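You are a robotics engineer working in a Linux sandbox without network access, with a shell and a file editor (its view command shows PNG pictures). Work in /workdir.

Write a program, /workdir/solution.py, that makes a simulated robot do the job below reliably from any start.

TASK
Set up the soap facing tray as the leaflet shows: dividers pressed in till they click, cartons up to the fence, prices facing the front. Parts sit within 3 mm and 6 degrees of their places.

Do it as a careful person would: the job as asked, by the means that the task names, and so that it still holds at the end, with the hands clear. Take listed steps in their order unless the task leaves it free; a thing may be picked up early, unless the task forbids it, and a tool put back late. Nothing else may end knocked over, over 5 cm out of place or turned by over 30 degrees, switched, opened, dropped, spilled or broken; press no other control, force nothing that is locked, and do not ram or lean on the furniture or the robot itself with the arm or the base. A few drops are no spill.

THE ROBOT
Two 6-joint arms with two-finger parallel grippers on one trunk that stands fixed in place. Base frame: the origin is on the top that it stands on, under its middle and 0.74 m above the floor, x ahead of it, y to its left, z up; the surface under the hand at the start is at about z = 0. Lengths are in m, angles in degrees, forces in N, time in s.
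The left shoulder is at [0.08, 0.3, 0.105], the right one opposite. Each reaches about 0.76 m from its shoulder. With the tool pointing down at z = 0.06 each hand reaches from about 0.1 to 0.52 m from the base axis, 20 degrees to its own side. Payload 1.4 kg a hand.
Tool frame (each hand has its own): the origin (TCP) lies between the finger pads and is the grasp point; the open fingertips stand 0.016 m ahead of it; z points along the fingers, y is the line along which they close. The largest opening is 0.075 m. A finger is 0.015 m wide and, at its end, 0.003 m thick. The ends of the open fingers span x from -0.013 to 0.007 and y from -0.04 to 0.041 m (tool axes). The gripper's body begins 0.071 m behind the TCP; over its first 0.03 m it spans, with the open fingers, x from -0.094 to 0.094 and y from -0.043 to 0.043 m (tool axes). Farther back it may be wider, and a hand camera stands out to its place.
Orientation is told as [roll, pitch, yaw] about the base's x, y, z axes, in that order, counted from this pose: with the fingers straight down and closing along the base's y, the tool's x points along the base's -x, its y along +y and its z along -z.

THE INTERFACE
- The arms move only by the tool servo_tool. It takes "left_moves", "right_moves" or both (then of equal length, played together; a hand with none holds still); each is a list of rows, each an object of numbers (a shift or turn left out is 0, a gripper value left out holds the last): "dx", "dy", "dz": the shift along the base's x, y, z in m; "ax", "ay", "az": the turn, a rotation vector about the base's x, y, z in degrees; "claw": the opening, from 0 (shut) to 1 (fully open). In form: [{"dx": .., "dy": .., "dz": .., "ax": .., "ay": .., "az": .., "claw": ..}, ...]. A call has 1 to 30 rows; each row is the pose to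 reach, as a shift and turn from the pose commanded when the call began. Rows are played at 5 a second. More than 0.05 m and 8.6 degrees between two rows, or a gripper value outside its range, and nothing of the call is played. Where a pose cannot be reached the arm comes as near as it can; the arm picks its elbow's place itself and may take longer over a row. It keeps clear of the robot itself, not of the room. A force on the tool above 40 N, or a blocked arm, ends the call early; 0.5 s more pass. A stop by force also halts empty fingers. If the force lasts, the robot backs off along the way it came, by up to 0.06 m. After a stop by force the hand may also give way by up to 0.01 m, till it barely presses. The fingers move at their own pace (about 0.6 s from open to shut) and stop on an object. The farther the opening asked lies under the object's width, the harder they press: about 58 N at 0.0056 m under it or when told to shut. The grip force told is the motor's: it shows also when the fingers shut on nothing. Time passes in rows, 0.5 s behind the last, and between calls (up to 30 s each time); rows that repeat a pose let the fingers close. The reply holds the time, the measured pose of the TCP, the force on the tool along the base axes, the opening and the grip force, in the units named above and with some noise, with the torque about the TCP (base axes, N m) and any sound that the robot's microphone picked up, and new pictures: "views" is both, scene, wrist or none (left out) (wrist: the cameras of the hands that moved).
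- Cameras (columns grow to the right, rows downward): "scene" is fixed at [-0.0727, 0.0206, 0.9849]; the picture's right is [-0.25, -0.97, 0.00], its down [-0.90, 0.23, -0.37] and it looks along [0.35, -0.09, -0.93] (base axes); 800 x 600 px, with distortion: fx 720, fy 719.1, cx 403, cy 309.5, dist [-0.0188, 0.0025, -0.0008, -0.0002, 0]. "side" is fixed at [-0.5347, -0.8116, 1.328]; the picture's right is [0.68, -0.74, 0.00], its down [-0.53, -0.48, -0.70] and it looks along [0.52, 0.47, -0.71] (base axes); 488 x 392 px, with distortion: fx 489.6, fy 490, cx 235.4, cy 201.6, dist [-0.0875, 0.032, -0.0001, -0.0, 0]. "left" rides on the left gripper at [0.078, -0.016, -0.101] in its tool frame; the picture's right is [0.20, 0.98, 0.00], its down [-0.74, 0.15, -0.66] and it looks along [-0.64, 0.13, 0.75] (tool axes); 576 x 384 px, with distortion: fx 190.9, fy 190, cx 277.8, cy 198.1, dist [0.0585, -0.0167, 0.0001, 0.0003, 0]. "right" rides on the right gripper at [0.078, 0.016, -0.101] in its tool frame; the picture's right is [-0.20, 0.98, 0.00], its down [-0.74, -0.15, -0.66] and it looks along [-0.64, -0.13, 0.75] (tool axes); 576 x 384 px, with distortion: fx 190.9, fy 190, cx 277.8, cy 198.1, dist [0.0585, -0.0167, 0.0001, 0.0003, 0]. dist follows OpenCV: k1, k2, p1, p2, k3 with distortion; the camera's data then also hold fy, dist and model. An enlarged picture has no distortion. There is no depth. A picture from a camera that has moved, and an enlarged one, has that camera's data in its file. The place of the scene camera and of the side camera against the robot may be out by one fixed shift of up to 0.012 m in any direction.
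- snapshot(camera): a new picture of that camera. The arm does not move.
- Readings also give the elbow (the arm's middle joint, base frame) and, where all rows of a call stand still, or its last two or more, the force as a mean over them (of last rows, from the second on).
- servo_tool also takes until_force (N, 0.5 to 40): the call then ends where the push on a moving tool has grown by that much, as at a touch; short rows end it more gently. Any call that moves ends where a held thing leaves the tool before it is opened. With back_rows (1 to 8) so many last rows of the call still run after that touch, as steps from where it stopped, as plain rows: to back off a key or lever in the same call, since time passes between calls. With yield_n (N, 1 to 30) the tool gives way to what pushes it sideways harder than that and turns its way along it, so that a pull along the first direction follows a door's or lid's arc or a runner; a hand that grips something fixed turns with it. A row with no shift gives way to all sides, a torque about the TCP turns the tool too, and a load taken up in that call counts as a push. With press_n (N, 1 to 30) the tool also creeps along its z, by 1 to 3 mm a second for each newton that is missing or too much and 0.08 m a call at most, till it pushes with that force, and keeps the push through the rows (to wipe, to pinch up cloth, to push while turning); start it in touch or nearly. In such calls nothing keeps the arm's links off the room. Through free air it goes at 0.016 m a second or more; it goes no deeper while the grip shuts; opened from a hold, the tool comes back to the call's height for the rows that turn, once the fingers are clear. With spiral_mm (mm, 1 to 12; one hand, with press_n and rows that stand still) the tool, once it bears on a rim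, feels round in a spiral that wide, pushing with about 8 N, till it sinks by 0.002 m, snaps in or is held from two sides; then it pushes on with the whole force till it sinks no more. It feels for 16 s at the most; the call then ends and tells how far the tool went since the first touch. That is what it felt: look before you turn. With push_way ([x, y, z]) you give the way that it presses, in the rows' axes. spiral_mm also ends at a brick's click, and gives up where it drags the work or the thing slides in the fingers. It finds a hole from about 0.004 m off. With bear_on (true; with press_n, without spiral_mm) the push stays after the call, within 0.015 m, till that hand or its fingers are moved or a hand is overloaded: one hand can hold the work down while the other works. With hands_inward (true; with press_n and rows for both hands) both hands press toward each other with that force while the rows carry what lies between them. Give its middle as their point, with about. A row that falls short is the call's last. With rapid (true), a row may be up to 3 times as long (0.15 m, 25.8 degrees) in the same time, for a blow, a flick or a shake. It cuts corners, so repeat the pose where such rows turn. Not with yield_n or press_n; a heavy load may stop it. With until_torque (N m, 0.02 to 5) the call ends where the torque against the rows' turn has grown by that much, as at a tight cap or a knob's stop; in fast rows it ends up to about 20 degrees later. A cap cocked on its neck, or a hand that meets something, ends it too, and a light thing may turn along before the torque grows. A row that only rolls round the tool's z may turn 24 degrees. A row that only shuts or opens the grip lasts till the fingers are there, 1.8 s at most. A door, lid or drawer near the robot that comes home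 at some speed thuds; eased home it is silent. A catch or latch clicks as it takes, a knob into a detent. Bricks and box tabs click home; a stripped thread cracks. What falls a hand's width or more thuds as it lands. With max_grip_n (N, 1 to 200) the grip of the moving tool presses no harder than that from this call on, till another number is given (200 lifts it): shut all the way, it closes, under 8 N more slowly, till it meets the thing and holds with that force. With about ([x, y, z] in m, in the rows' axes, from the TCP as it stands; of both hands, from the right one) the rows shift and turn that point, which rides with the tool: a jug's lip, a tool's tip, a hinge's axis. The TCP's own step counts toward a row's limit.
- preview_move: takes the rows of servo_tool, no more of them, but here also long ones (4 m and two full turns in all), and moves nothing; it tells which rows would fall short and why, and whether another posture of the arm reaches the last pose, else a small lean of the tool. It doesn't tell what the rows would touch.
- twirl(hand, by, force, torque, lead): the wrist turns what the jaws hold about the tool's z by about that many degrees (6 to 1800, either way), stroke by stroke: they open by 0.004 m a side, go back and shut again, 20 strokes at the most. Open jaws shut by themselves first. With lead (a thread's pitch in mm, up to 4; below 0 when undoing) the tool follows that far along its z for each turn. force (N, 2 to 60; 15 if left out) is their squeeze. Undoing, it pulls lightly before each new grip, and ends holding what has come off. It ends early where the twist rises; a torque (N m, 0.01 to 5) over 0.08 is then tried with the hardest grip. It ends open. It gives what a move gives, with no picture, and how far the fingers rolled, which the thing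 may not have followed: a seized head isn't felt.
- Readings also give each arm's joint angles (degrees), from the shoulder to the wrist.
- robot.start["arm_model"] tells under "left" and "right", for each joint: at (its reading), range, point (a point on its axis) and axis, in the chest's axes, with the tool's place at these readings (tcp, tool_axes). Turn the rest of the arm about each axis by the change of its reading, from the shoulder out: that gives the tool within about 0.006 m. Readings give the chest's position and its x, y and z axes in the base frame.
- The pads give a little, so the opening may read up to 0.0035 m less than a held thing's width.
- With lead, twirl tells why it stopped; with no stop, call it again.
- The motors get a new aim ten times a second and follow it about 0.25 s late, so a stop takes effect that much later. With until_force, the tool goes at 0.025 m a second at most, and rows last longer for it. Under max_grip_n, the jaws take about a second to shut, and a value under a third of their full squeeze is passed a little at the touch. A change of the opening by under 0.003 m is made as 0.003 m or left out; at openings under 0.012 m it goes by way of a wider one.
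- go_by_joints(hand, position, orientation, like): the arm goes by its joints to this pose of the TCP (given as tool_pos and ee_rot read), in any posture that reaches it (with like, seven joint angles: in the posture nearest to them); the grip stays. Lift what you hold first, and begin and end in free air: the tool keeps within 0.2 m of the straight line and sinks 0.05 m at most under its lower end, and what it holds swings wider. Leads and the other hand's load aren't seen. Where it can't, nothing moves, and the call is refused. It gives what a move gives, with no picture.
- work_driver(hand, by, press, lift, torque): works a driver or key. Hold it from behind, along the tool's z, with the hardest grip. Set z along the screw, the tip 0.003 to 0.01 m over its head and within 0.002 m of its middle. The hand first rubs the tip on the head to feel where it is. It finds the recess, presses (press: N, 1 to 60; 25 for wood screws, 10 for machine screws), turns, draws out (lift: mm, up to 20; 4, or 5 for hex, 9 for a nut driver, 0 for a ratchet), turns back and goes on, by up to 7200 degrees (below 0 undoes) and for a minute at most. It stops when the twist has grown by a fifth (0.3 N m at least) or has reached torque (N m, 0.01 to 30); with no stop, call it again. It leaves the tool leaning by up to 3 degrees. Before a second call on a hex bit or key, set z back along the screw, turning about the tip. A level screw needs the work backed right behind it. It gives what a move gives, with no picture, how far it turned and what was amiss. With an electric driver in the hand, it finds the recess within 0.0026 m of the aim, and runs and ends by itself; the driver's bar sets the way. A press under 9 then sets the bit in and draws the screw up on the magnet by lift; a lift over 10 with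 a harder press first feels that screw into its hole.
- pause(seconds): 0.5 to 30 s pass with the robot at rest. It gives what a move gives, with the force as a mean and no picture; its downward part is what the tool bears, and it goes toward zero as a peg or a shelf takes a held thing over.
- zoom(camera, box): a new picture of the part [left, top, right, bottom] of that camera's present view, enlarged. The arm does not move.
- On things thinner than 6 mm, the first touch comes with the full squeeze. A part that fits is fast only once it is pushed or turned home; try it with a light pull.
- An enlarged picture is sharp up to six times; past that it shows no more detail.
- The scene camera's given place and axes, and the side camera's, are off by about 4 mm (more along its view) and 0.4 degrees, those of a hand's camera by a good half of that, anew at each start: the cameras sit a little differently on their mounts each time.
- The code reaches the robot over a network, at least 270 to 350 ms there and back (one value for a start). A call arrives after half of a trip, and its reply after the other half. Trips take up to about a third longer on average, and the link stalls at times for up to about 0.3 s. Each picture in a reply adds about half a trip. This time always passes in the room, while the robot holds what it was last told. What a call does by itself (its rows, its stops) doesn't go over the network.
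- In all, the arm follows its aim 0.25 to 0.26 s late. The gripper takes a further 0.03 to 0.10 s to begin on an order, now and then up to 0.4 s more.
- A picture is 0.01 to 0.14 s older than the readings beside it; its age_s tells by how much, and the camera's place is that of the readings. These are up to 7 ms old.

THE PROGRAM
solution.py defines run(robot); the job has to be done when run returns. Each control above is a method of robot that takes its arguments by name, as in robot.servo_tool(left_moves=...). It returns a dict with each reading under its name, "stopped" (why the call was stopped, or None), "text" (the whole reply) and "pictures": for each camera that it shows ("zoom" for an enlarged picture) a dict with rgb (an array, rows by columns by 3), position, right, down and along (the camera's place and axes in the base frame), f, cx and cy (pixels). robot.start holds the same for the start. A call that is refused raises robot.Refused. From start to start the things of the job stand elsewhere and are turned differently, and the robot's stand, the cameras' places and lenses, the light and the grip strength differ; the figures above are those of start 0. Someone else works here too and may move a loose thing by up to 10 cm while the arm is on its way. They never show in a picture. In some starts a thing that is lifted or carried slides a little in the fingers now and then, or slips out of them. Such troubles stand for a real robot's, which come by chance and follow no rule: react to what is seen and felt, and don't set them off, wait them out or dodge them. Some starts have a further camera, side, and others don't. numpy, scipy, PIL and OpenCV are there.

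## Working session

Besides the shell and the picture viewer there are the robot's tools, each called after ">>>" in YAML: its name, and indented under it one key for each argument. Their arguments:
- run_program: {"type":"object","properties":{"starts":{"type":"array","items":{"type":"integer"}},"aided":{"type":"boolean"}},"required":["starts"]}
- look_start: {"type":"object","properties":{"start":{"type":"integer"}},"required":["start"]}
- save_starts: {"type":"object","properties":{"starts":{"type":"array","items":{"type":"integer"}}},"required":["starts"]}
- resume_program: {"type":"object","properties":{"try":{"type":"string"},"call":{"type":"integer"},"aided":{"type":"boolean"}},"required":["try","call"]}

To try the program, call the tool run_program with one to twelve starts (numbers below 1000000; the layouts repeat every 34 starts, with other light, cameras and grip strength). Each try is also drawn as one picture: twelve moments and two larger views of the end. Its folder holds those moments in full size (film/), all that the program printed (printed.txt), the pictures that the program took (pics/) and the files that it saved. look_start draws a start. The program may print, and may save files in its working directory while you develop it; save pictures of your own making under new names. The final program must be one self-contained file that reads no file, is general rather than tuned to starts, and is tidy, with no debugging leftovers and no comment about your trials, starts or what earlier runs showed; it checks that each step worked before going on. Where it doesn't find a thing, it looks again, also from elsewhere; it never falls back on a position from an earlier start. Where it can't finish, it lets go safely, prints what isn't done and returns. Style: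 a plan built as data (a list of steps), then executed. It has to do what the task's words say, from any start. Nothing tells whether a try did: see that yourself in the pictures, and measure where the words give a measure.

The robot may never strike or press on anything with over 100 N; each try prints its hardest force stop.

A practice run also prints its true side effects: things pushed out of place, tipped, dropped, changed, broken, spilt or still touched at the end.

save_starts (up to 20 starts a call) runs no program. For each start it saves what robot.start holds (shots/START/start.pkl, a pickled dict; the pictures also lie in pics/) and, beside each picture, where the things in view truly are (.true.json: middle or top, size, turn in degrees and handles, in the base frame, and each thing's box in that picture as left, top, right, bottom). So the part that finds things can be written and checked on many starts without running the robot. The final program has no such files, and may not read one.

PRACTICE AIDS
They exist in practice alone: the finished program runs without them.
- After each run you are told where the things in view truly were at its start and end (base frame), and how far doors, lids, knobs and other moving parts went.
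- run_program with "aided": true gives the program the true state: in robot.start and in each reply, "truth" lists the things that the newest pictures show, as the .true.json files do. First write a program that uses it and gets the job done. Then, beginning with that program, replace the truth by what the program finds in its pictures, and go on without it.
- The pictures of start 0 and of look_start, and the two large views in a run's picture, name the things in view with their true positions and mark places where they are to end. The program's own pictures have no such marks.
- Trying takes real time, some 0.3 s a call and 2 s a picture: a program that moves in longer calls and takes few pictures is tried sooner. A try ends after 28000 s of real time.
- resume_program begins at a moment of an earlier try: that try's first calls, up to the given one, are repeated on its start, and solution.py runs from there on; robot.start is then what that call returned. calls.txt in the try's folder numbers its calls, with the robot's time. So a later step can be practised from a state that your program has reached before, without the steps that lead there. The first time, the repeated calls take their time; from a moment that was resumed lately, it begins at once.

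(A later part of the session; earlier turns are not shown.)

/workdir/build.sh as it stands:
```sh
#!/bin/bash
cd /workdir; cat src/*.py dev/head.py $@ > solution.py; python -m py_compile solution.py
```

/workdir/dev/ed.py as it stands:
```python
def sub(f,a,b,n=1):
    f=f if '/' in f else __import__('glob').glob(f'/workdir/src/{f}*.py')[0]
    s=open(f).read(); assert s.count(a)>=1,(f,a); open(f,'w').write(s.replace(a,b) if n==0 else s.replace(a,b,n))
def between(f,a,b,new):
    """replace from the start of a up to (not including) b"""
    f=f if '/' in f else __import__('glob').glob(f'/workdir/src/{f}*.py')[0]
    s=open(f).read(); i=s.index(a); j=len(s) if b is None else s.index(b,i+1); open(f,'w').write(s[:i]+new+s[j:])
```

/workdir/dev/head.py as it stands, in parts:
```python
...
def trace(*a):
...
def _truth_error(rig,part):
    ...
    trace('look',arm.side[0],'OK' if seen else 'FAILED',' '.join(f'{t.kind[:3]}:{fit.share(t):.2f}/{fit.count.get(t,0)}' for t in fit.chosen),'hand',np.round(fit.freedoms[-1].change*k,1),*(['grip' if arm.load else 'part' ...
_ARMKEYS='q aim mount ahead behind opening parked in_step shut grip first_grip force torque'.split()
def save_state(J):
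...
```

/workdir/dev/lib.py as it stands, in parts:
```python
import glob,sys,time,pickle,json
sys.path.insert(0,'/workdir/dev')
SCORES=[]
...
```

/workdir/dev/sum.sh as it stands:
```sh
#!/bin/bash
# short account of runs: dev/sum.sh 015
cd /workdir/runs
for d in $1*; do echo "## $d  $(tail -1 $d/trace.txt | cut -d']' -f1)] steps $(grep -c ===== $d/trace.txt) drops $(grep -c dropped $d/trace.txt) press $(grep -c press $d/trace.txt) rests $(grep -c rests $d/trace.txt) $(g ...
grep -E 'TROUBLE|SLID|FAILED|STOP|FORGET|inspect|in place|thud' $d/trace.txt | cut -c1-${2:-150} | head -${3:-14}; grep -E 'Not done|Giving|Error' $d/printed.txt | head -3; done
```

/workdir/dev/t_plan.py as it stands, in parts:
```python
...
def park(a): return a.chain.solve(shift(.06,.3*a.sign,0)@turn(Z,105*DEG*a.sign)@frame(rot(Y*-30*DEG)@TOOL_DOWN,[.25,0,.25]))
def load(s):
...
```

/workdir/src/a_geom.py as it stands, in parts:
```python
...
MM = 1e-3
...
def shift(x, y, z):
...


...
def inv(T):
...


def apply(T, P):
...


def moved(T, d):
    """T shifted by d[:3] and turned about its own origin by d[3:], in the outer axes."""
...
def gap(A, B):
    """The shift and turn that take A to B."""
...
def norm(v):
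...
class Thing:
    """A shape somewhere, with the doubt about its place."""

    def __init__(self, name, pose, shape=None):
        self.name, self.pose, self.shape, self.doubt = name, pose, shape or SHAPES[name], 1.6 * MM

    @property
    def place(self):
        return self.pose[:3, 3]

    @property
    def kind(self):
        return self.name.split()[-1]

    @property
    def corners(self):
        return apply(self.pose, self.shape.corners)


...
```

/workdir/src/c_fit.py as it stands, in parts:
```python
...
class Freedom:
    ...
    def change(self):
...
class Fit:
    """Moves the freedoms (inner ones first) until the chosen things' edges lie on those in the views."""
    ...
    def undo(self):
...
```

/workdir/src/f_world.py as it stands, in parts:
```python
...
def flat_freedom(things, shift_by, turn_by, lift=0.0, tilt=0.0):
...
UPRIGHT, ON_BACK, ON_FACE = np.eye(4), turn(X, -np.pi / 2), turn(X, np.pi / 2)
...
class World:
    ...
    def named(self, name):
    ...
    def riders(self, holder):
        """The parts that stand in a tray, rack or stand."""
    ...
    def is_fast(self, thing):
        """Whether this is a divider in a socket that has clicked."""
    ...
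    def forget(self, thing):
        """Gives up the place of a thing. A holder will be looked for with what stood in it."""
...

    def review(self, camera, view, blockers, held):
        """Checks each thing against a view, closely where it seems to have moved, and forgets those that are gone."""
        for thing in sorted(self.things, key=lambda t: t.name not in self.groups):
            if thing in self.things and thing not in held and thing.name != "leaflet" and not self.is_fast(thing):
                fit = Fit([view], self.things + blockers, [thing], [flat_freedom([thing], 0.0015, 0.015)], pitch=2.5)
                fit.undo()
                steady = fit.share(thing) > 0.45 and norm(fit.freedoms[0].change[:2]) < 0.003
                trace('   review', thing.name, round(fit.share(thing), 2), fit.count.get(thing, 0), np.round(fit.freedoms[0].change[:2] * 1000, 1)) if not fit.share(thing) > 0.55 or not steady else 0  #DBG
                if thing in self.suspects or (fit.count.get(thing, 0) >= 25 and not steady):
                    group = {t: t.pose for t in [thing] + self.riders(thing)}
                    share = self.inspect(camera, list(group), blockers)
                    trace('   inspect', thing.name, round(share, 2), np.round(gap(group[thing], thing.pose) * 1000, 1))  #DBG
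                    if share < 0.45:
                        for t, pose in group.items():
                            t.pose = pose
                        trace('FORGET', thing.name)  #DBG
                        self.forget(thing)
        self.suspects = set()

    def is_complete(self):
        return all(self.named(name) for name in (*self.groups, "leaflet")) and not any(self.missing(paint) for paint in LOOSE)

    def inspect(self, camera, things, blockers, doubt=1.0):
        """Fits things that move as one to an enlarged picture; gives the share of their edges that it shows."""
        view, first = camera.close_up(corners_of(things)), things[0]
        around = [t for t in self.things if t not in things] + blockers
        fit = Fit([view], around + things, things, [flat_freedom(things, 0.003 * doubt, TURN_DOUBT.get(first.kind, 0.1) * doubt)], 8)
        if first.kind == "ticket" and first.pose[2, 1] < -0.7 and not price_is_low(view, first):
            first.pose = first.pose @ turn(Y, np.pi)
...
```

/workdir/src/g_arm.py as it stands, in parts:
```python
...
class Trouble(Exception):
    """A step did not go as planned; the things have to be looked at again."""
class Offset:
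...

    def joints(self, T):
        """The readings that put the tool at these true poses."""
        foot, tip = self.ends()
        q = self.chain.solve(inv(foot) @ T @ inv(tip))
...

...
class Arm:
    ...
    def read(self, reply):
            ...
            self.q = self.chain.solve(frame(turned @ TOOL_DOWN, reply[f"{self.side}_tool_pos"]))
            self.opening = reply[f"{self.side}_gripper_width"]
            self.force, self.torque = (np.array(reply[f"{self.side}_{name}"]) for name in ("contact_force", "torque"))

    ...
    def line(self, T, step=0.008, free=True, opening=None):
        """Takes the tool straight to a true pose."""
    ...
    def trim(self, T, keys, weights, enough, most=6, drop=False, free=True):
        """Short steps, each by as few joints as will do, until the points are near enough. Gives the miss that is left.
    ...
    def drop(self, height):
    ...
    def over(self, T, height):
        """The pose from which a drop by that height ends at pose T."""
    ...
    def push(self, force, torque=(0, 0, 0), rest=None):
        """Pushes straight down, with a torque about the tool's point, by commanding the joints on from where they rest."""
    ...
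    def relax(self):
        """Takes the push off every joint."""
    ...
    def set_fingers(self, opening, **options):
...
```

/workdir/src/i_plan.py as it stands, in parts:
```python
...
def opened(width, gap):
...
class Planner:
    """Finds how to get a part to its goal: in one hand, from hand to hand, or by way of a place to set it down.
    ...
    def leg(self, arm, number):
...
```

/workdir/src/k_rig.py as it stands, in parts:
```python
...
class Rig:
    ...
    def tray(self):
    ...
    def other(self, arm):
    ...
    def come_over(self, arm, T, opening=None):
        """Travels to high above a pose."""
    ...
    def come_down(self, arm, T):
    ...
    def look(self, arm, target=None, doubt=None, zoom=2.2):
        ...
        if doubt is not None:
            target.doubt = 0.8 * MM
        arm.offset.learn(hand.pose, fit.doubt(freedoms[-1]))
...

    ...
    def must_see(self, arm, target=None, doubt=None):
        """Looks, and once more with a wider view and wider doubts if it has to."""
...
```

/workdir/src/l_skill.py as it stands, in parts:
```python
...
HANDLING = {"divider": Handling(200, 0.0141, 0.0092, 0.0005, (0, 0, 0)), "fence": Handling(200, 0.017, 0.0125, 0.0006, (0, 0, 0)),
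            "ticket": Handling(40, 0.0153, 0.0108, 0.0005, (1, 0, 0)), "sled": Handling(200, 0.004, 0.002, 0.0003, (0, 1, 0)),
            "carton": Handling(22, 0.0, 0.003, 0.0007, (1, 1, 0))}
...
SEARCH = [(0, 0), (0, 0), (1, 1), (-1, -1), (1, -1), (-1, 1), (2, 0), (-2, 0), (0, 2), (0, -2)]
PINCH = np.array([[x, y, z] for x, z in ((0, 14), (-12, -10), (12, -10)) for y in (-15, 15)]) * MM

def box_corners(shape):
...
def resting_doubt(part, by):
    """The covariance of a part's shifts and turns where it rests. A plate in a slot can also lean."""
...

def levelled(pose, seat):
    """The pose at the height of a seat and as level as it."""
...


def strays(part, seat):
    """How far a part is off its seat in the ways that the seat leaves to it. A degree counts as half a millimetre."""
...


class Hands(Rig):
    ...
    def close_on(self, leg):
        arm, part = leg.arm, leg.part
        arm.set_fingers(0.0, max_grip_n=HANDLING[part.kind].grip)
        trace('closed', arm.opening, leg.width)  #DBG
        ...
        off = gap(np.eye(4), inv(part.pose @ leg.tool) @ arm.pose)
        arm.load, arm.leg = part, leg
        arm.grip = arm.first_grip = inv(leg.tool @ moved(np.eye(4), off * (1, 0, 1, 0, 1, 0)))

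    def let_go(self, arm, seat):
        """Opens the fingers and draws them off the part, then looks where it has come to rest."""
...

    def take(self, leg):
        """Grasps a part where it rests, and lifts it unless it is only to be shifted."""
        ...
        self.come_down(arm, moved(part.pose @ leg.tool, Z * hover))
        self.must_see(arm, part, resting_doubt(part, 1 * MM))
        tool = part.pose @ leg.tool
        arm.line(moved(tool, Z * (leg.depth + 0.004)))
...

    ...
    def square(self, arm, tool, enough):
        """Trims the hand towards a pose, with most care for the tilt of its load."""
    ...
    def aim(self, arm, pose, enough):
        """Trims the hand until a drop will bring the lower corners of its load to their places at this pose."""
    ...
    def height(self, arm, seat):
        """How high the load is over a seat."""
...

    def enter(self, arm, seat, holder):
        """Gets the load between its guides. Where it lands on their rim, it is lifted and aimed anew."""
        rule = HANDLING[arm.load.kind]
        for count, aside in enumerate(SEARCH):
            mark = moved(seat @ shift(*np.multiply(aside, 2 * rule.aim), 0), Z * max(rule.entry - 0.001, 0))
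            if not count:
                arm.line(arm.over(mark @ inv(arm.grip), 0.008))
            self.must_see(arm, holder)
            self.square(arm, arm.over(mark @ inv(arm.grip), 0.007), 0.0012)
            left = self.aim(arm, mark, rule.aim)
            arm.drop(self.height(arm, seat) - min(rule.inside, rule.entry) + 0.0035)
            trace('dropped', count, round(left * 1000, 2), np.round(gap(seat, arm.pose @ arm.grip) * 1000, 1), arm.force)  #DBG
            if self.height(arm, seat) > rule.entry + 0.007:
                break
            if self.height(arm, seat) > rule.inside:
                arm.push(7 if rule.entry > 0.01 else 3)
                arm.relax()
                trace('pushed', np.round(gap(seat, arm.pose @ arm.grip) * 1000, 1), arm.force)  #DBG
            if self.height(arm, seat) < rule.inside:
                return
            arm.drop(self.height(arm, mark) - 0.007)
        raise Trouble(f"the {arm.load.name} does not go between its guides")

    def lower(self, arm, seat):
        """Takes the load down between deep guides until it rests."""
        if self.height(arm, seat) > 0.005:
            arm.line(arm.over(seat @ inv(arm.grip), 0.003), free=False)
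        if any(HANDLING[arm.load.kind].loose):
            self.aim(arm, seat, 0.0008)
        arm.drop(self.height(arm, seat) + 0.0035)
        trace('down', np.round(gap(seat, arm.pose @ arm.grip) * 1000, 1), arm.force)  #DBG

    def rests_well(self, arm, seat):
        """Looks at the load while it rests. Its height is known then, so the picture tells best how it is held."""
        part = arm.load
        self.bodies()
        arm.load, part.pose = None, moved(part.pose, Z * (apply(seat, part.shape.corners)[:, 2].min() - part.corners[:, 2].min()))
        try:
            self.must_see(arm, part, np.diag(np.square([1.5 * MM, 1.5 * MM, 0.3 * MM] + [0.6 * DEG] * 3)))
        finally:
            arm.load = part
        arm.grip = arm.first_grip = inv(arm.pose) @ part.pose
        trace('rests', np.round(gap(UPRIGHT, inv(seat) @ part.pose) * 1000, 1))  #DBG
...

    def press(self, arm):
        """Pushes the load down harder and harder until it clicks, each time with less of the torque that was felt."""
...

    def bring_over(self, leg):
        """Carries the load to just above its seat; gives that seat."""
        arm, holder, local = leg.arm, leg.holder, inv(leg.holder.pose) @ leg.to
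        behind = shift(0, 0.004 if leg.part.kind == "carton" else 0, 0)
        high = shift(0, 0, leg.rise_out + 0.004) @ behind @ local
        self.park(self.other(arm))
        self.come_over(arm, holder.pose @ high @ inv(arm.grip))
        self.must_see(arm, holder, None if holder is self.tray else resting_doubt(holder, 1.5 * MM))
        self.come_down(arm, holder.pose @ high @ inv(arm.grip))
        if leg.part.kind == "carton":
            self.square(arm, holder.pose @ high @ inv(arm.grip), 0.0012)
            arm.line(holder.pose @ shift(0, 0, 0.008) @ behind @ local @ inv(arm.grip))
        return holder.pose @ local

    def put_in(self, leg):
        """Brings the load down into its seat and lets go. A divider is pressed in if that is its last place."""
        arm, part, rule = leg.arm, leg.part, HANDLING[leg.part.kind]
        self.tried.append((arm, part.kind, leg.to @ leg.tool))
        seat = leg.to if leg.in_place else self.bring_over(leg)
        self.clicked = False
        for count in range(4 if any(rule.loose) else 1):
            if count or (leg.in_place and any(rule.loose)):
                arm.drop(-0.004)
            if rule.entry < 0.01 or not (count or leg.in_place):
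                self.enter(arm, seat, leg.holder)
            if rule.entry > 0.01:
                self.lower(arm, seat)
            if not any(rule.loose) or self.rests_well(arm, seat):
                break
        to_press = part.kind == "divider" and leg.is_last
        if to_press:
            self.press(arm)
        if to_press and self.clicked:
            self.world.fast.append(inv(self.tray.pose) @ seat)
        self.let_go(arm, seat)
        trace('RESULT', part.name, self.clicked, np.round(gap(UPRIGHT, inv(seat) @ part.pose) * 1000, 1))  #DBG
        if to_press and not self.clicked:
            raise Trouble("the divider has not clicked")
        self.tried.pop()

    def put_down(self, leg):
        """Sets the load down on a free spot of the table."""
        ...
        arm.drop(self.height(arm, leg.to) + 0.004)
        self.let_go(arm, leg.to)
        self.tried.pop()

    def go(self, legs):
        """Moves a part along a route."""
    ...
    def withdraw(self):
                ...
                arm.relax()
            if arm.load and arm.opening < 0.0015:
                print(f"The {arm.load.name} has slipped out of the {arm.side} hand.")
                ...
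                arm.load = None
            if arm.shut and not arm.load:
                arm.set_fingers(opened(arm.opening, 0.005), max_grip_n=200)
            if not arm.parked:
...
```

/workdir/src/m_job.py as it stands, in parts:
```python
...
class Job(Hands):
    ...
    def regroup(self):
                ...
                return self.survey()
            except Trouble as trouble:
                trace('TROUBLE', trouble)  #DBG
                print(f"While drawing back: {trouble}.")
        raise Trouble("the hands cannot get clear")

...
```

View /tmp/m.png

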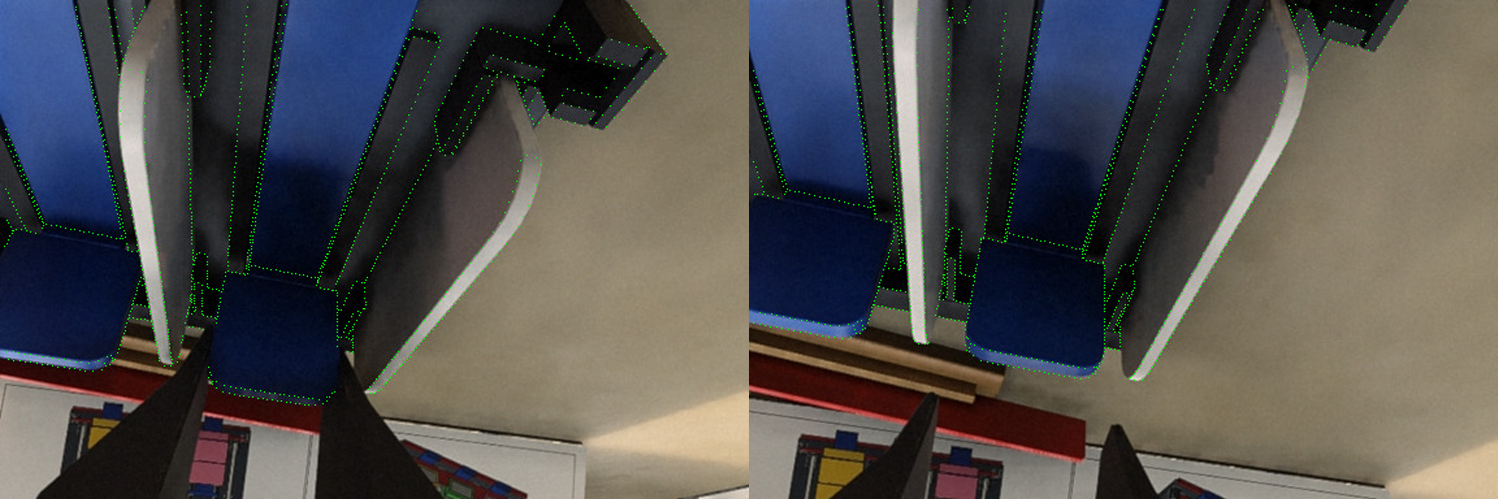

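```bash
cd /workdir; rm -rf /tmp/src_w5; cp -r src /tmp/src_w5; cat > /tmp/e.py <<'EOF'
import sys; sys.path.insert(0,'/workdir/dev')
from ed import *
# grip force
sub('g_','''            self.opening = reply[f"{self.side}_gripper_width"]
''','''            self.opening, self.squeeze = reply[f"{self.side}_gripper_width"], reply[f"{self.side}_grip_force"]
''')
sub('g_','''    def joints(self, T):
        q = self.offset.joints(T)''','''    @property
    def has_lost(self):
        """Whether the load has left the fingers: they are slack then, or shut on nothing."""
        return bool(self.load) and (self.squeeze < 4 or self.opening < 0.35 * self.leg.width)

    def joints(self, T):
        q = self.offset.joints(T)''')
sub('l_','''            if arm.load and arm.opening < 0.0015:''','''            if arm.has_lost:''')
sub('l_','''            if arm.shut and not arm.load:
                arm.set_fingers(opened(arm.opening, 0.005), max_grip_n=200)''','''            if arm.shut and not arm.load:
                arm.set_fingers(opened(max(arm.opening, arm.leg.width), 0.005), max_grip_n=200)''')
sub('l_','''        arm, part = leg.arm, leg.part
        arm.set_fingers(0.0, max_grip_n=HANDLING[part.kind].grip)''','''        arm, part, arm.leg = leg.arm, leg.part, leg
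        arm.set_fingers(0.0, max_grip_n=HANDLING[part.kind].grip)''')
sub('l_','''        arm.load, arm.leg = part, leg
''','''        arm.load = part
''')
# release
between('l_','def levelled','def strays','''def levelled(pose, seat, loose=(1, 1, 0)):
    """The pose as level as a seat, and off it only along the seat's loose axes."""
    d = gap(UPRIGHT, inv(seat) @ pose)
    return seat @ moved(UPRIGHT, np.r_[d[:3] * loose, 0, 0, d[5] * loose[0] * loose[1]])


''')
between('l_','    def let_go','    def take','''    def let_go(self, arm, pose):
        """Opens the fingers and draws them off the part, which comes to rest at this pose."""
        arm.load.pose, arm.load = pose, None
        arm.set_fingers(opened(arm.leg.width, Planner.RELEASE), max_grip_n=200)
        arm.line(moved(arm.pose, Z * (arm.leg.depth + 0.014)), free=False)

    def leave(self, arm, pose):
        """Lets go of a part that is to be taken again, and looks where it has come to rest."""
        part = arm.load
        arm.relax()
        self.let_go(arm, moved(pose, gap(pose, arm.pose @ arm.grip) * (1, 1, 0, 0, 0, 1)))
        self.must_see(arm, part, resting_doubt(part, 1.2 * MM))

''')
sub('l_','''resting_doubt(part, 1 * MM))
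        tool = part.pose''','''resting_doubt(part, 1.2 * part.doubt))
        tool = part.pose''')
sub('k_','''            target.doubt = 0.8 * MM''','''            target.doubt = min(target.doubt, 0.8 * MM)''')
between('l_','    def enter','    def press','''    def enter(self, arm, seat, holder):
        """Gets the load between its guides. Where it lands on their rim, it is lifted and aimed anew."""
        rule = HANDLING[arm.load.kind]
        for count, aside in enumerate(SEARCH):
            mark = moved(seat @ shift(*np.multiply(aside, 2 * rule.aim), 0), Z * max(rule.entry - 0.001, 0))
            self.must_see(arm, holder)
            self.square(arm, arm.over(mark @ inv(arm.grip), 0.007), 0.0012)
            left = self.aim(arm, mark, rule.aim)
            arm.drop(self.height(arm, seat) - min(rule.inside, rule.entry) + 0.0035)
            trace('dropped', count, round(left * 1000, 2), np.round(gap(seat, arm.pose @ arm.grip) * 1000, 1), arm.force)  #DBG
            if self.height(arm, seat) > rule.entry + 0.007:
                break
            if self.height(arm, seat) > rule.inside:
                arm.push(7 if rule.entry > 0.01 else 3)
                arm.relax()
                trace('pushed', np.round(gap(seat, arm.pose @ arm.grip) * 1000, 1), arm.force)  #DBG
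            if self.height(arm, seat) < rule.inside:
                return
            arm.drop(self.height(arm, mark) - 0.007)
        raise Trouble(f"the {arm.load.name} does not go between its guides")

    def lower(self, arm, seat):
        """Takes the load down between deep guides until it rests."""
        if self.height(arm, seat) > 0.005:
            arm.line(arm.over(seat @ inv(arm.grip), 0.003), free=False)
        if any(HANDLING[arm.load.kind].loose):
            self.aim(arm, seat, 0.0008)
        arm.drop(self.height(arm, seat) + 0.0035)
        trace('down', np.round(gap(seat, arm.pose @ arm.grip) * 1000, 1), arm.force)  #DBG
        if self.height(arm, seat) > 0.003:
            raise Trouble(f"the {arm.load.name} sticks in its guides")

    def slide(self, arm, seat):
        """Shifts the load to its place, in the ways that its seat leaves to it."""
        part, pose = arm.load, arm.pose @ arm.grip
        goal = moved(pose, np.r_[gap(levelled(pose, seat, HANDLING[part.kind].loose), seat)[:3] + 0.5 * MM * Z, gap(pose, seat)[3:] * (part.kind == "carton")])
        corners = box_corners(part.shape)
        corners = corners[corners @ seat[2, :3] < 0]
        if strays(Thing(part.name, pose), seat) > 0.9 * MM:
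            arm.trim(goal @ inv(arm.grip), apply(arm.grip, corners), np.tile((1, 1, 0.45), (4, 1)), 0.0008, 5, free=False)
        trace('slid', np.round(gap(UPRIGHT, inv(seat) @ pose) * 1000, 1), np.round(gap(UPRIGHT, inv(seat) @ arm.pose @ arm.grip) * 1000, 1))  #DBG

''')
between('l_','    def bring_over','    def put_down','''    def bring_over(self, leg):
        """Carries the load to just above its guides; gives its seat."""
        arm, holder, local = leg.arm, leg.holder, inv(leg.holder.pose) @ leg.to
        way = LANE_DESCENT if leg.part.kind == "carton" else [(0, HANDLING[leg.part.kind].entry + 0.007)]

        def tool(behind, height):
            return holder.pose @ shift(0, behind, height) @ local @ inv(arm.grip)

        high = way[0][0], leg.rise_out + 0.004
        self.park(self.other(arm))
        self.come_over(arm, tool(*high))
        self.must_see(arm, holder, None if holder is self.tray else resting_doubt(holder, 1.5 * MM))
        self.come_down(arm, tool(*high))
        if len(way) > 1:
            self.square(arm, tool(*high), 0.0015)
        for spot in [spot for spot in way[:-1] if spot[1] < high[1]] + way[-1:]:
            arm.line(tool(*spot), 0.006)
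            miss = gap(tool(*spot) @ arm.grip, arm.pose @ arm.grip)
            trace('descent', spot, np.round(miss * 1000, 1), arm.force)  #DBG
            if miss[2] > 0.006 or norm(miss[:2]) > 0.008:
                raise Trouble(f"something is in the way of the {leg.part.name}")
        return holder.pose @ local

    def put_in(self, leg):
        """Brings the load down into its seat and lets go. A divider is pressed in if that is its last place."""
        arm, part, rule = leg.arm, leg.part, HANDLING[leg.part.kind]
        self.tried.append((arm, part.kind, leg.to @ leg.tool))
        seat = leg.to if leg.in_place else self.bring_over(leg)
        self.clicked = False
        if not leg.in_place:
            self.enter(arm, seat, leg.holder)
            if rule.entry > 0.01:
                self.lower(arm, seat)
        if not leg.is_last:
            self.leave(arm, seat)
        else:
            if part.kind == "divider":
                self.press(arm)
                self.world.fast += [inv(self.tray.pose) @ seat] * self.clicked
            arm.relax()
            if any(rule.loose):
                self.slide(arm, seat)
            self.let_go(arm, levelled(arm.pose @ arm.grip, seat, rule.loose))
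            trace('RESULT', part.name, self.clicked, np.round(gap(UPRIGHT, inv(seat) @ part.pose) * 1000, 1))  #DBG
            if part.kind == "divider" and not self.clicked:
                raise Trouble("the divider has not clicked")
        self.tried.pop()

''')
sub('l_','''        self.let_go(arm, leg.to)''','''        self.leave(arm, leg.to)''')
sub('l_','''PINCH = np''','''# A carton comes down in the middle of the room that its lane has: how far behind its place, and how high over it (m).
LANE_DESCENT = [(0.01, 0.062), (0.007, 0.034), (0.006, 0.008)]
PINCH = np''')
sub('j_','-28.1','-28'); sub('j_','2.9','3.4')
# review
between('f_','    def review','    def is_complete','''    def review(self, camera, view, blockers, held):
        """Checks each thing against a view, and forgets those that are gone.

        What is on the tray, and what seems to have moved, is looked at closely."""
        seated = [t for tray in self.named("tray") for t in self.riders(tray) if t not in held and not self.is_fast(t)]
        close = {*self.suspects, *seated, *(self.named("tray") if seated else ())}
        for thing in sorted(self.things, key=lambda t: t.name not in self.groups):
            if thing in self.things and thing not in held and thing.name != "leaflet" and not self.is_fast(thing):
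                if thing in close or not self.is_steady(view, thing, blockers):
                    group = {t: t.pose for t in [thing] + self.riders(thing)}
                    share = self.inspect(camera, list(group), blockers)
                    trace('   inspect' if thing not in close or thing in self.suspects else '   seated', thing.name, round(share, 2), np.round(gap(group[thing], thing.pose)[[0, 1, 5]] * 1000, 1), seat_error(self, thing))  #DBG
                    thing.doubt = 0.4 * MM if thing in seated else 1.6 * MM
                    if share < 0.45:
                        for t, pose in group.items():
                            t.pose = pose
                        trace('FORGET', thing.name)  #DBG
                        self.forget(thing)
        self.suspects = set()

    def is_steady(self, view, thing, blockers):
        """Whether a view shows the thing at its place, or at least nothing against that."""
        fit = Fit([view], self.things + blockers, [thing], [flat_freedom([thing], 0.0015, 0.015)], pitch=2.5)
        fit.undo()
        trace('   review', thing.name, round(fit.share(thing), 2), fit.count.get(thing, 0), np.round(fit.freedoms[0].change[:2] * 1000, 1)) if not fit.share(thing) > 0.5 else 0  #DBG
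        return fit.count.get(thing, 0) < 25 or (fit.share(thing) > 0.45 and norm(fit.freedoms[0].change[:2]) < 0.003)

''')
sub('m_','''                except Trouble as trouble:
                    trace('TROUBLE', trouble)  #DBG
                    print(f"At the''','''                except Trouble as trouble:
                    trace('TROUBLE', trouble)  #DBG
                    if 'nowhere' in str(trouble) and self.tries[step] > 1: raise  #DBG
                    print(f"At the''')
EOF
python /tmp/e.py
cat >> dev/head.py <<'EOF'
def seat_error(world,part):
    class R: tray=world.named('tray')[0] if world.named('tray') else None
    return _truth_error(R,part) if R.tray and part is not R.tray else ''
EOF
echo "def seat_error(*a): return ''" >> dev/lib.py
sed -i "s/_ARMKEYS='q aim/_ARMKEYS='q aim/" dev/head.py; grep -n "def strays" -A5 src/l_skill.py; ./build.sh; python - <<'EOF'
import json,glob
for s in (3,6,13,15,25):
    f=glob.glob(f'/workdir/shots/{s}/pics/*scene.true.json')[0]
    T=json.load(open(f)); T=T.get('things',T) if isinstance(T,dict) else T
    print(s,[(t['name'],t['centre'],t['tilt'],t['yaw']) for t in T if 'ticket' in t['name'] and t['tilt']!=90])
EOF
```

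```text
36:def strays(part, seat):
37-    """How far a part is off its seat in the ways that the seat leaves to it. A degree counts as half a millimetre."""
38-    d = gap(UPRIGHT, inv(seat) @ part.pose)
39-    return max(norm(d[:3] * HANDLING[part.kind].loose), abs(d[5]) / DEG * 0.5 * MM)
40-
41-
3 [('pink price ticket', [0.289, 0.045, 0.008], 69, 90.0)]
6 [('pink price ticket', [0.222, 0.097, 0.011], 100, 57.0)]
13 [('green price ticket', [0.244, -0.095, 0.011], 113, -116.0)]
15 [('green price ticket', [0.234, 0.08, 0.006], 92, 89.0)]
25 [('pink price ticket', [0.272, -0.053, 0.006], 92, -78.0)]
```

>>> run_program:
  starts: [8,7]
  aided: true

```text
start 8: the program ran to its end; ended at 1850 s after 991 calls; force stops 0; side effects: none; picture: runs/016_start8/film.png
truly, at the start (base frame, m): facing tray base middle [0.398, 0.082, 0.016], turned -89.0 degrees; pull sled middle [0.533, 0.465, 0.027], turned 98.0 degrees; pull sled middle [0.418, 0.375, 0.027], turned -117.0 degrees; pull sled middle [0.453, 0.285, 0.027], turned -93.0 degrees; front fence middle [0.505, 0.073, 0.023], turned -90.0 degrees; pink price ticket middle [0.263, -0.046, 0.005], turned 8.0 degrees; pink soap carton middle [0.292, -0.112, 0.036], turned -43.0 degrees; pink soap carton middle [0.472, -0.118, 0.036], turned -118.0 degrees; green price ticket middle [0.155, 0.136, 0.005], turned 140.0 degrees; green soap carton middle [0.365, -0.226, 0.036], turned -118.0 degrees; green soap carton middle [0.372, -0.098, 0.036], turned 73.0 degrees; yellow price ticket middle [0.237, -0.159, 0.005], turned -88.0 degrees; yellow soap carton middle [0.294, -0.222, 0.036], turned -122.0 degrees; yellow soap carton middle [0.508, -0.235, 0.036], turned -83.0 degrees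; lane divider middle [0.263, 0.422, 0.033], turned -121.0 degrees; lane divider middle [0.242, 0.388, 0.033], turned -121.0 degrees
truly, at the end (base frame, m): facing tray base middle [0.398, 0.082, 0.016], turned -89.0 degrees; pull sled middle [0.374, 0.152, 0.037], turned -88.0 degrees; pull sled middle [0.376, 0.081, 0.037], turned -88.0 degrees; pull sled middle [0.376, 0.012, 0.037], turned -89.0 degrees; front fence middle [0.348, 0.081, 0.028], turned -89.0 degrees; pink price ticket middle [0.346, 0.151, 0.04], turned -88.0 degrees; pink soap carton middle [0.367, 0.151, 0.05], turned -89.0 degrees; pink soap carton middle [0.4, 0.153, 0.05], turned -89.0 degrees; green price ticket middle [0.348, 0.081, 0.04], turned -88.0 degrees; green soap carton middle [0.4, 0.083, 0.05], turned -88.0 degrees; green soap carton middle [0.369, 0.081, 0.05], turned 91.0 degrees; yellow price ticket middle [0.349, 0.009, 0.04], turned -89.0 degrees; yellow soap carton middle [0.403, 0.013, 0.05], turned -88.0 degrees; yellow soap carton middle [0.37, 0.01, 0.05], turned -88.0 degrees; lane divider middle [0.403, -0.023, 0.033], turned -88.0 degrees; lane divider middle [0.401, 0.047, 0.033], turned -88.0 degrees
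At the yellow ticket: the yellow ticket sticks in its guides.

start 7: the program ran to its end; ended at 1778 s after 979 calls; force stops 0; side effects: none; picture: runs/016_start7/film.png
truly, at the start (base frame, m): facing tray base middle [0.372, -0.204, 0.016], turned 83.0 degrees; pull sled middle [0.425, 0.155, 0.027], turned 102.0 degrees; pull sled middle [0.434, 0.056, 0.027], turned -83.0 degrees; pull sled middle [0.41, -0.028, 0.027], turned -97.0 degrees; front fence middle [0.494, -0.187, 0.023], turned -90.0 degrees; pink price ticket middle [0.292, -0.354, 0.005], turned 11.0 degrees; pink soap carton middle [0.161, -0.345, 0.036], turned -105.0 degrees; pink soap carton middle [0.429, -0.388, 0.036], turned -91.0 degrees; green price ticket middle [0.232, -0.065, 0.005], turned 160.0 degrees; green soap carton middle [0.334, -0.495, 0.036], turned -88.0 degrees; green soap carton middle [0.356, -0.407, 0.036], turned -97.0 degrees; yellow price ticket middle [0.165, -0.173, 0.005], turned 168.0 degrees; yellow soap carton middle [0.169, -0.472, 0.036], turned -70.0 degrees; yellow soap carton middle [0.513, -0.379, 0.036], turned -102.0 degrees; lane divider middle [0.213, 0.112, 0.033], turned -89.0 degrees; lane divider middle [0.213, 0.072, 0.033], turned -89.0 degrees
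truly, at the end (base frame, m): facing tray base middle [0.372, -0.204, 0.016], turned 83.0 degrees; pull sled middle [0.391, -0.206, 0.037], turned 84.0 degrees; pull sled middle [0.4, -0.137, 0.037], turned 83.0 degrees; pull sled middle [0.386, -0.276, 0.037], turned 83.0 degrees; front fence middle [0.421, -0.21, 0.028], turned -97.0 degrees; pink price ticket middle [0.414, -0.281, 0.04], turned 83.0 degrees; pink soap carton middle [0.161, -0.345, 0.036], turned -105.0 degrees; pink soap carton middle [0.391, -0.277, 0.05], turned -97.0 degrees; green price ticket middle [0.421, -0.211, 0.04], turned 83.0 degrees; green soap carton middle [0.4, -0.207, 0.05], turned -96.0 degrees; green soap carton middle [0.358, -0.011, 0.036], turned -30.0 degrees; yellow price ticket middle [0.43, -0.14, 0.04], turned 83.0 degrees; yellow soap carton middle [0.399, -0.135, 0.05], turned -97.0 degrees; yellow soap carton middle [0.258, -0.503, 0.036], turned -136.0 degrees; lane divider middle [0.382, -0.099, 0.033], turned -97.0 degrees; lane divider middle [0.373, -0.169, 0.033], turned -97.0 degrees
At the green carton: the right camera does not show the green carton and the tray as expected.
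At the yellow carton: something is in the way of the yellow carton.
At the yellow carton: something is in the way of the yellow carton.
At the fence: the right arm was stopped: stopped in row 14 (right hand): the held thing left the tool; the commanded pose is now the measured one.
The yellow carton has slipped out of the right hand.
At the fence: no hand can bring the fence to its place.
At the fence: no hand can bring the fence to its place.
At the fence: no hand can bring the fence to its place.
At the fence: no hand can bring the fence to its place.
At the fence: no hand can bring the fence to its place.
At the fence: no hand can bring the fence to its place.
At the fence: no hand can bring the fence to its place.
At the fence: no hand can bring the fence to its place.
At the fence: no hand can bring the fence to its place.
At the fence: no hand can bring the fence to its place.
Giving up: the fence cannot be brought to its place.
Not done: the fence at (0, -49.4, 27.5) mm on the tray.
Not done: the yellow carton at (70, -28, 50) mm on the tray.
Not done: the pink carton at (-70, 3.4, 50) mm on the tray.
Not done: the green carton at (0, 3.4, 50) mm on the tray.
Not done: the yellow carton at (70, 3.4, 50) mm on the tray.
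```

```bash
cd /workdir; dev/sum.sh 016 170 24; cd runs/016_start8; grep -E 'seated' trace.txt | tail -13 | cut -c1-150; grep -E "slid|descent" trace.txt | cut -c1-130
```

```text
## 016_start7  [979] steps 34 drops 27 press 8 rests 0 1579s
[359] SLID
[487] route 0.6 sled [ 0.399 -0.139  0.037] [('right', [[0.0, 1.0, 0.0], [0.17, 0.0, -0.98], [-0.0, 0.05, 0.02]])] last in place
[643] route 0.4 pink ticket [ 0.411 -0.284  0.04 ] [('right', [[0.0, 1.0, 0.0], [0.17, 0.0, -0.98], [-0.0, 0.0, 0.02]])] last in place
[814] look r FAILED sle:0.77/114 tic:0.00/0 fen:0.81/44 div:0.66/133 tra:0.67/807 car:0.39/127 hand [-0.2  1.3  0.3 -0.   0.   0.4] grip [ 0.6 -0.1 -0.   0.3  0.   0.2]  
[815] look r FAILED sle:0.69/114 tic:0.00/0 fen:0.79/44 div:0.68/133 tra:0.67/810 car:0.39/128 hand [-0.2  1.4  0.4 -0.1 -0.   0.4] grip [ 0.7 -0.1 -0.1  0.1 -0.1  0.3]  
[815] TROUBLE the right camera does not show the green carton and the tray as expected
[820]    inspect tray 0.83 [-0.  -0.  -0.1] 
[853] SLID
[858] SLID
[872] FORGET yellow carton
[888] look r FAILED tic:0.00/36 car:0.68/132 div:0.90/33 div:0.64/51 tra:0.30/213 car:0.79/108 hand [-0.   0.  -0.5 -0.2  0.   0. ] grip [ 0.1 -0.3 -0.8 -0.   0.1  0.3]  
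[895] TROUBLE something is in the way of the yellow carton
[904] SLID
[904] look r FAILED tic:0.00/40 car:0.71/133 div:0.94/35 div:0.68/72 tra:0.33/238 car:0.47/104 hand [ 0.  -0.2  0.1 -0.1  0.  -0. ] grip [ 0.8 -0.1  1.4  0.1 -0.4  0.4]  
[911] TROUBLE something is in the way of the yellow carton
[916] FORGET fence
[920] HEARD  thud
[920] STOPPED stopped in row 14 (right hand): the held thing left the tool; the commanded pose is now the measured one
[920] TROUBLE the right arm was stopped: stopped in row 14 (right hand): the held thing left the tool; the commanded pose is now the measured one
[929] TROUBLE no hand can bring the fence to its place
[932]    inspect fence 0.7 [0.  0.1 0.1] 
[934] TROUBLE no hand can bring the fence to its place
[937]    inspect fence 0.71 [ 0. -0.  0.] 
[939] TROUBLE no hand can bring the fence to its place
Giving up: the fence cannot be brought to its place.
Not done: the fence at (0, -49.4, 27.5) mm on the tray.
Not done: the yellow carton at (70, -28, 50) mm on the tray.
## 016_start8  [991] steps 22 drops 36 press 8 rests 0 1515s
[218] SLID
[452] SLID
[459] SLID
[515] look r FAILED tra:0.79/254 sle:0.81/97 tic:0.87/198 sle:0.62/69 tic:0.37/68 hand [-1.9  0.7 -0.1 -0.1  0.   0.4] part [ 0.1 -0.1  0.2 -0.  -0.2  0.1]  true [-35.2 -
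[580] route 0.8 sled [0.369 0.092 0.037] [('left', [[0.0, 1.0, 0.0], [0.34, 0.0, -0.94], [-0.0, 0.05, 0.02]])] last in place
[632] SLID
[636] SLID
[673] TROUBLE the yellow ticket sticks in its guides
[682] SLID
[718] route 0.5 yellow ticket [0.344 0.017 0.04 ] [('left', [[0.0, 1.0, 0.0], [0.17, 0.0, -0.98], [-0.0, 0.0, 0.02]])] last in place
[758] look l FAILED sle:0.79/143 tic:0.85/62 div:0.59/160 div:0.62/35 tra:0.76/520 car:0.39/90 hand [-0.5  0.6  1.1  0.2 -0.3  0.1] grip [ 0.5  0.2 -0.   0.4 -0.3  0.1]  
[793] SLID
[823] SLID
[834] route 0.7 yellow carton [0.364 0.024 0.05 ] [('left', [[-0.0, -1.0, -0.0], [-0.34, 0.0, -0.94], [0.0, 0.0, 0.03]])] last in place
[859] route 0.7 yellow carton [0.364 0.024 0.05 ] [('left', [[-0.0, -1.0, -0.0], [-0.34, 0.0, -0.94], [0.0, 0.0, 0.03]])] last in place
[926] look r FAILED sle:0.95/70 div:0.89/18 div:0.76/42 sle:0.81/72 tra:0.32/37 car:0.80/116 hand [-2.7  0.3  1.   0.2  0.2  0. ] grip [-0.3 -0.3 -0.9 -0.7 -0.3 -0.4]  tr
[968] SLID
[991]    seated fence 0.75 [0.  0.3 0.2]  true [ -0.1 -50.   28. ] tilt 0 est-true [ 0.3  0.8 -0.5]
[991]    seated sled 0.88 [-0.1 -0.   0.3]  true [-70.5 -22.4  37. ] tilt 0 est-true [0.1 0.9 0. ]
[991]    seated sled 0.8 [0.1 0.1 0.9]  true [ 69.5 -23.6  37. ] tilt 0 est-true [0.6 0.9 0. ]
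[991]    seated sled 0.83 [-0.1 -0.  -0.4]  true [  0.5 -22.   37. ] tilt 0 est-true [-0.1  0.5 -0. ]
[991]    seated pink carton 0.73 [ 0.1 -0.   4.7]  true [-70.9   3.6  50. ] tilt 0 est-true [0.3 0.8 0. ]
[991]    seated pink carton 0.78 [-0.   0.  -0.4]  true [-69.7 -29.4  50. ] tilt 0 est-true [ 0.5  0.5 -0. ]
[991]    seated pink ticket 0.8 [-0.   0.   2.7]  true [-70.2 -50.4  40. ] tilt 0 est-true [-0.3  0.3 -0. ]
[991]    seated green carton 0.93 [-0.1 -0.  -2.7]  true [-1.  2. 50.] tilt 0 est-true [-0.6  0.9  0. ]
[991]    seated green ticket 0.78 [-0.  -0.   0.8]  true [ -0.1 -50.   40. ] tilt 0 est-true [ 0.2  0.2 -0. ]
[991]    seated green carton 0.93 [-0.1 -0.2 -1.2]  true [  0.3 -29.   50. ] tilt 0 est-true [ 0.1  0.8 -0. ]
[991]    seated yellow carton 0.94 [1.  0.5 5.2]  true [69.1  3.4 50. ] tilt 0 est-true [0.2 0.6 0. ]
[991]    seated yellow carton 0.95 [ 0.1  0.2 -1.5]  true [ 71.3 -29.6  50. ] tilt 0 est-true [-0.7  0.2  0. ]
[991]    seated yellow ticket 0.66 [-0.1 -0.   2. ]  true [ 71.9 -50.6  40. ] tilt 0 est-true [-0.5  0.5  0. ]
[49] descent (0, 0.0211) [ 0.4  0.8 -2.8  5.9  7.   2. ] [ 5.7 -4.7  1.2]
[84] descent (0, 0.0211) [1.4 0.8 1.1 2.  0.  2. ] [ 3.8 -3.1  0.7]
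[120] descent (0, 0.0211) [-1.1  0.5  0.3  2.9  2.6 -0.1] [ 0.8 -1.9  1.7]
[153] descent (0, 0.0211) [-0.6 -0.4  0.1  2.6  3.6  1.2] [2.9 0.6 1.5]
[187] descent (0, 0.011) [-2.2 -1.  -3.5  4.8  7.5 -2.9] [ 6.4 -5.1  1.6]
[198] slid [ 0.1 -1.2 -0.5 -9.9 16.2 -0.5] [-0.  -0.3 -0.8 -4.6 17.8  1.8]
[220] descent (0, 0.011) [ 0.2  0.7 -2.2  0.9 -2.2 -4. ] [ 4.3 -3.3  5. ]
[280] slid [ -0.3  -0.6   2.  -27.1   5.8  -0.4] [ -0.3  -0.6   2.  -27.1   5.8  -0.4]
[301] descent (0, 0.011) [-0.7 -0.8 -1.4 -0.5  3.9  1.7] [-0.6  0.6  2. ]
[390] slid [-0.9  0.4  2.9 -9.   1.8  1.9] [-0.9  0.4  2.9 -9.   1.8  1.9]
[411] descent (0, 0.024) [-1.3 -0.  -1.6  3.8  7.1 -1.1] [ 0.2 -0.3  1.7]
[458] descent (0, 0.0223) [ 1.  -0.9 -0.4  2.5 -6.5 -2.3] [1.  0.2 1.8]
[492] slid [-0.  -0.5  0.3  2.3 -2.4  2.7] [-0.  -0.5  0.3  2.3 -2.4  2.7]
[530] descent (0, 0.0223) [-0.6 -1.  -2.1 -1.   3.2 -6. ] [5.  6.5 0.7]
[573] slid [ 0.3 -0.7  1.8 -0.5  4.9  1.6] [ 0.3 -0.7  1.8 -0.5  4.9  1.6]
[593] slid [  0.2  -5.8   1.8 -22.2  -0.4  -6.8] [ -0.4  -0.5   2.8 -19.7 -23.6  -5.6]
[638] descent (0, 0.0223) [ 1.5 -0.4  2.2  0.7 -0.6 -1.2] [2.2 3.9 1. ]
[684] descent (0, 0.0223) [ 0.7  0.3 -2.7 -1.4  4.6 -2.9] [4.8 5.7 1.5]
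[711] slid [ 0.7  0.6  3.5  0.  -6.4  2.1] [ 0.7  0.6  3.5  0.  -6.4  2.1]
[733] slid [ 4.5 -0.   0.   3.5 -1.7 -1.8] [ 2.2 -0.4  0.3  9.   8.7 -1.1]
[755] descent (0.01, 0.062) [ 1.  -0.6  1.   1.6 -4.2 -5.8] [ 1.   0.  -0.9]
[756] descent (0.007, 0.034) [-1.2 -0.3  1.4 -3.5 -4.5 -5.6] [2.4 1.3 0.2]
[757] descent (0.006, 0.008) [-0.3  0.1 -3.1  3.8  5.   6.7] [0.7 1.1 0.8]
[767] slid [-0.   0.1  0.3  8.3  6.8  3.5] [-0.   0.1  0.3  8.3  6.8  3.5]
[790] descent (0.01, 0.062) [ 0.3 -0.6  1.2 -3.2 -3.8  1. ] [ 3.  -3.2  0.3]
[791] descent (0.007, 0.034) [-0.2 -0.   1.   0.1  3.   1.2] [ 4.  -3.8  0.3]
[792] descent (0.006, 0.008) [ 1.4 -0.8  3.2 -4.3 -7.6 -0.3] [ 0.5 -0.1  0.3]
[798] slid [ 0.8  0.3 -0.   8.5 10.1 -0.4] [ 0.8  0.3 -0.   8.5 10.1 -0.4]
[820] descent (0.01, 0.062) [ 0.2 -0.4  0.6  1.  -5.1 -2.9] [ 2.5  2.3 -0.1]
[821] descent (0.007, 0.034) [-0.3  0.6 -0.  -0.5  2.9 -3.1] [6.3 4.8 1. ]
[822] descent (0.006, 0.008) [-0.1  0.4  0.5 -5.4  2.4  0.8] [5.6 3.9 0.8]
[828] slid [ 0.8  0.3 -0.4  5.1 16.3  1.8] [ 0.8  0.3 -0.4  5.1 16.3  1.8]
[852] slid [ 2.6  0.3  0.2  0.6 -2.  -3.7] [2.4 0.4 0.2 0.6 1.4 1.5]
[872] slid [ 2.2  2.3  0.3 -0.1 -0.9  2.2] [ 0.6  0.4  0.3 -1.5  6.1  4.6]
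[896] descent (0.01, 0.062) [-0.8  0.8  0.5 -5.3 -1.3  1.2] [ 1.6 -2.3  1. ]
[897] descent (0.007, 0.034) [-0.5  0.3 -6.2  2.5 16.4  0.1] [-0.4  0.   2.2]
[898] descent (0.006, 0.008) [-2.5  1.5 -5.   7.4 11.3  2.3] [-1.7  1.  -0.2]
[909] slid [-1.7 -0.7  1.2 17.7 -4.5 -1.8] [-0.9 -0.8  1.6 15.9 -9.8 -9.6]
[930] descent (0.01, 0.062) [-1.2 -1.1 -2.3 -7.3  4.8 -2.6] [5.2 7.  1.7]
[931] descent (0.007, 0.034) [-1.4 -0.9  0.2 -2.6  2.   0.2] [4.6 5.5 1.1]
[932] descent (0.006, 0.008) [-0.5 -0.2  1.8  4.4 -4.4  0.3] [2.9 4.4 0.8]
[946] slid [ 0.5 -1.2  2.6 -1.   8.1 -6.3] [ 0.6 -0.9  2.5  2.8 11.3  4.3]
[965] descent (0.01, 0.062) [ 0.2  1.7 -4.5 -7.4  9.4  3.5] [3.5 6.2 2. ]
[966] descent (0.007, 0.034) [-0.2  1.3 -0.8  0.8  1.4  7.4] [ 3.7  2.5 -0.5]
[967] descent (0.006, 0.008) [-1.4  0.3 -1.3 -1.1  2.6  3.2] [4.3 5.7 1.5]
[985] slid [ 1.9 -3.4  2.1  1.9 -2.9 -0.7] [ 0.2  0.4  1.8 18.5 10.9 -2.7]
```

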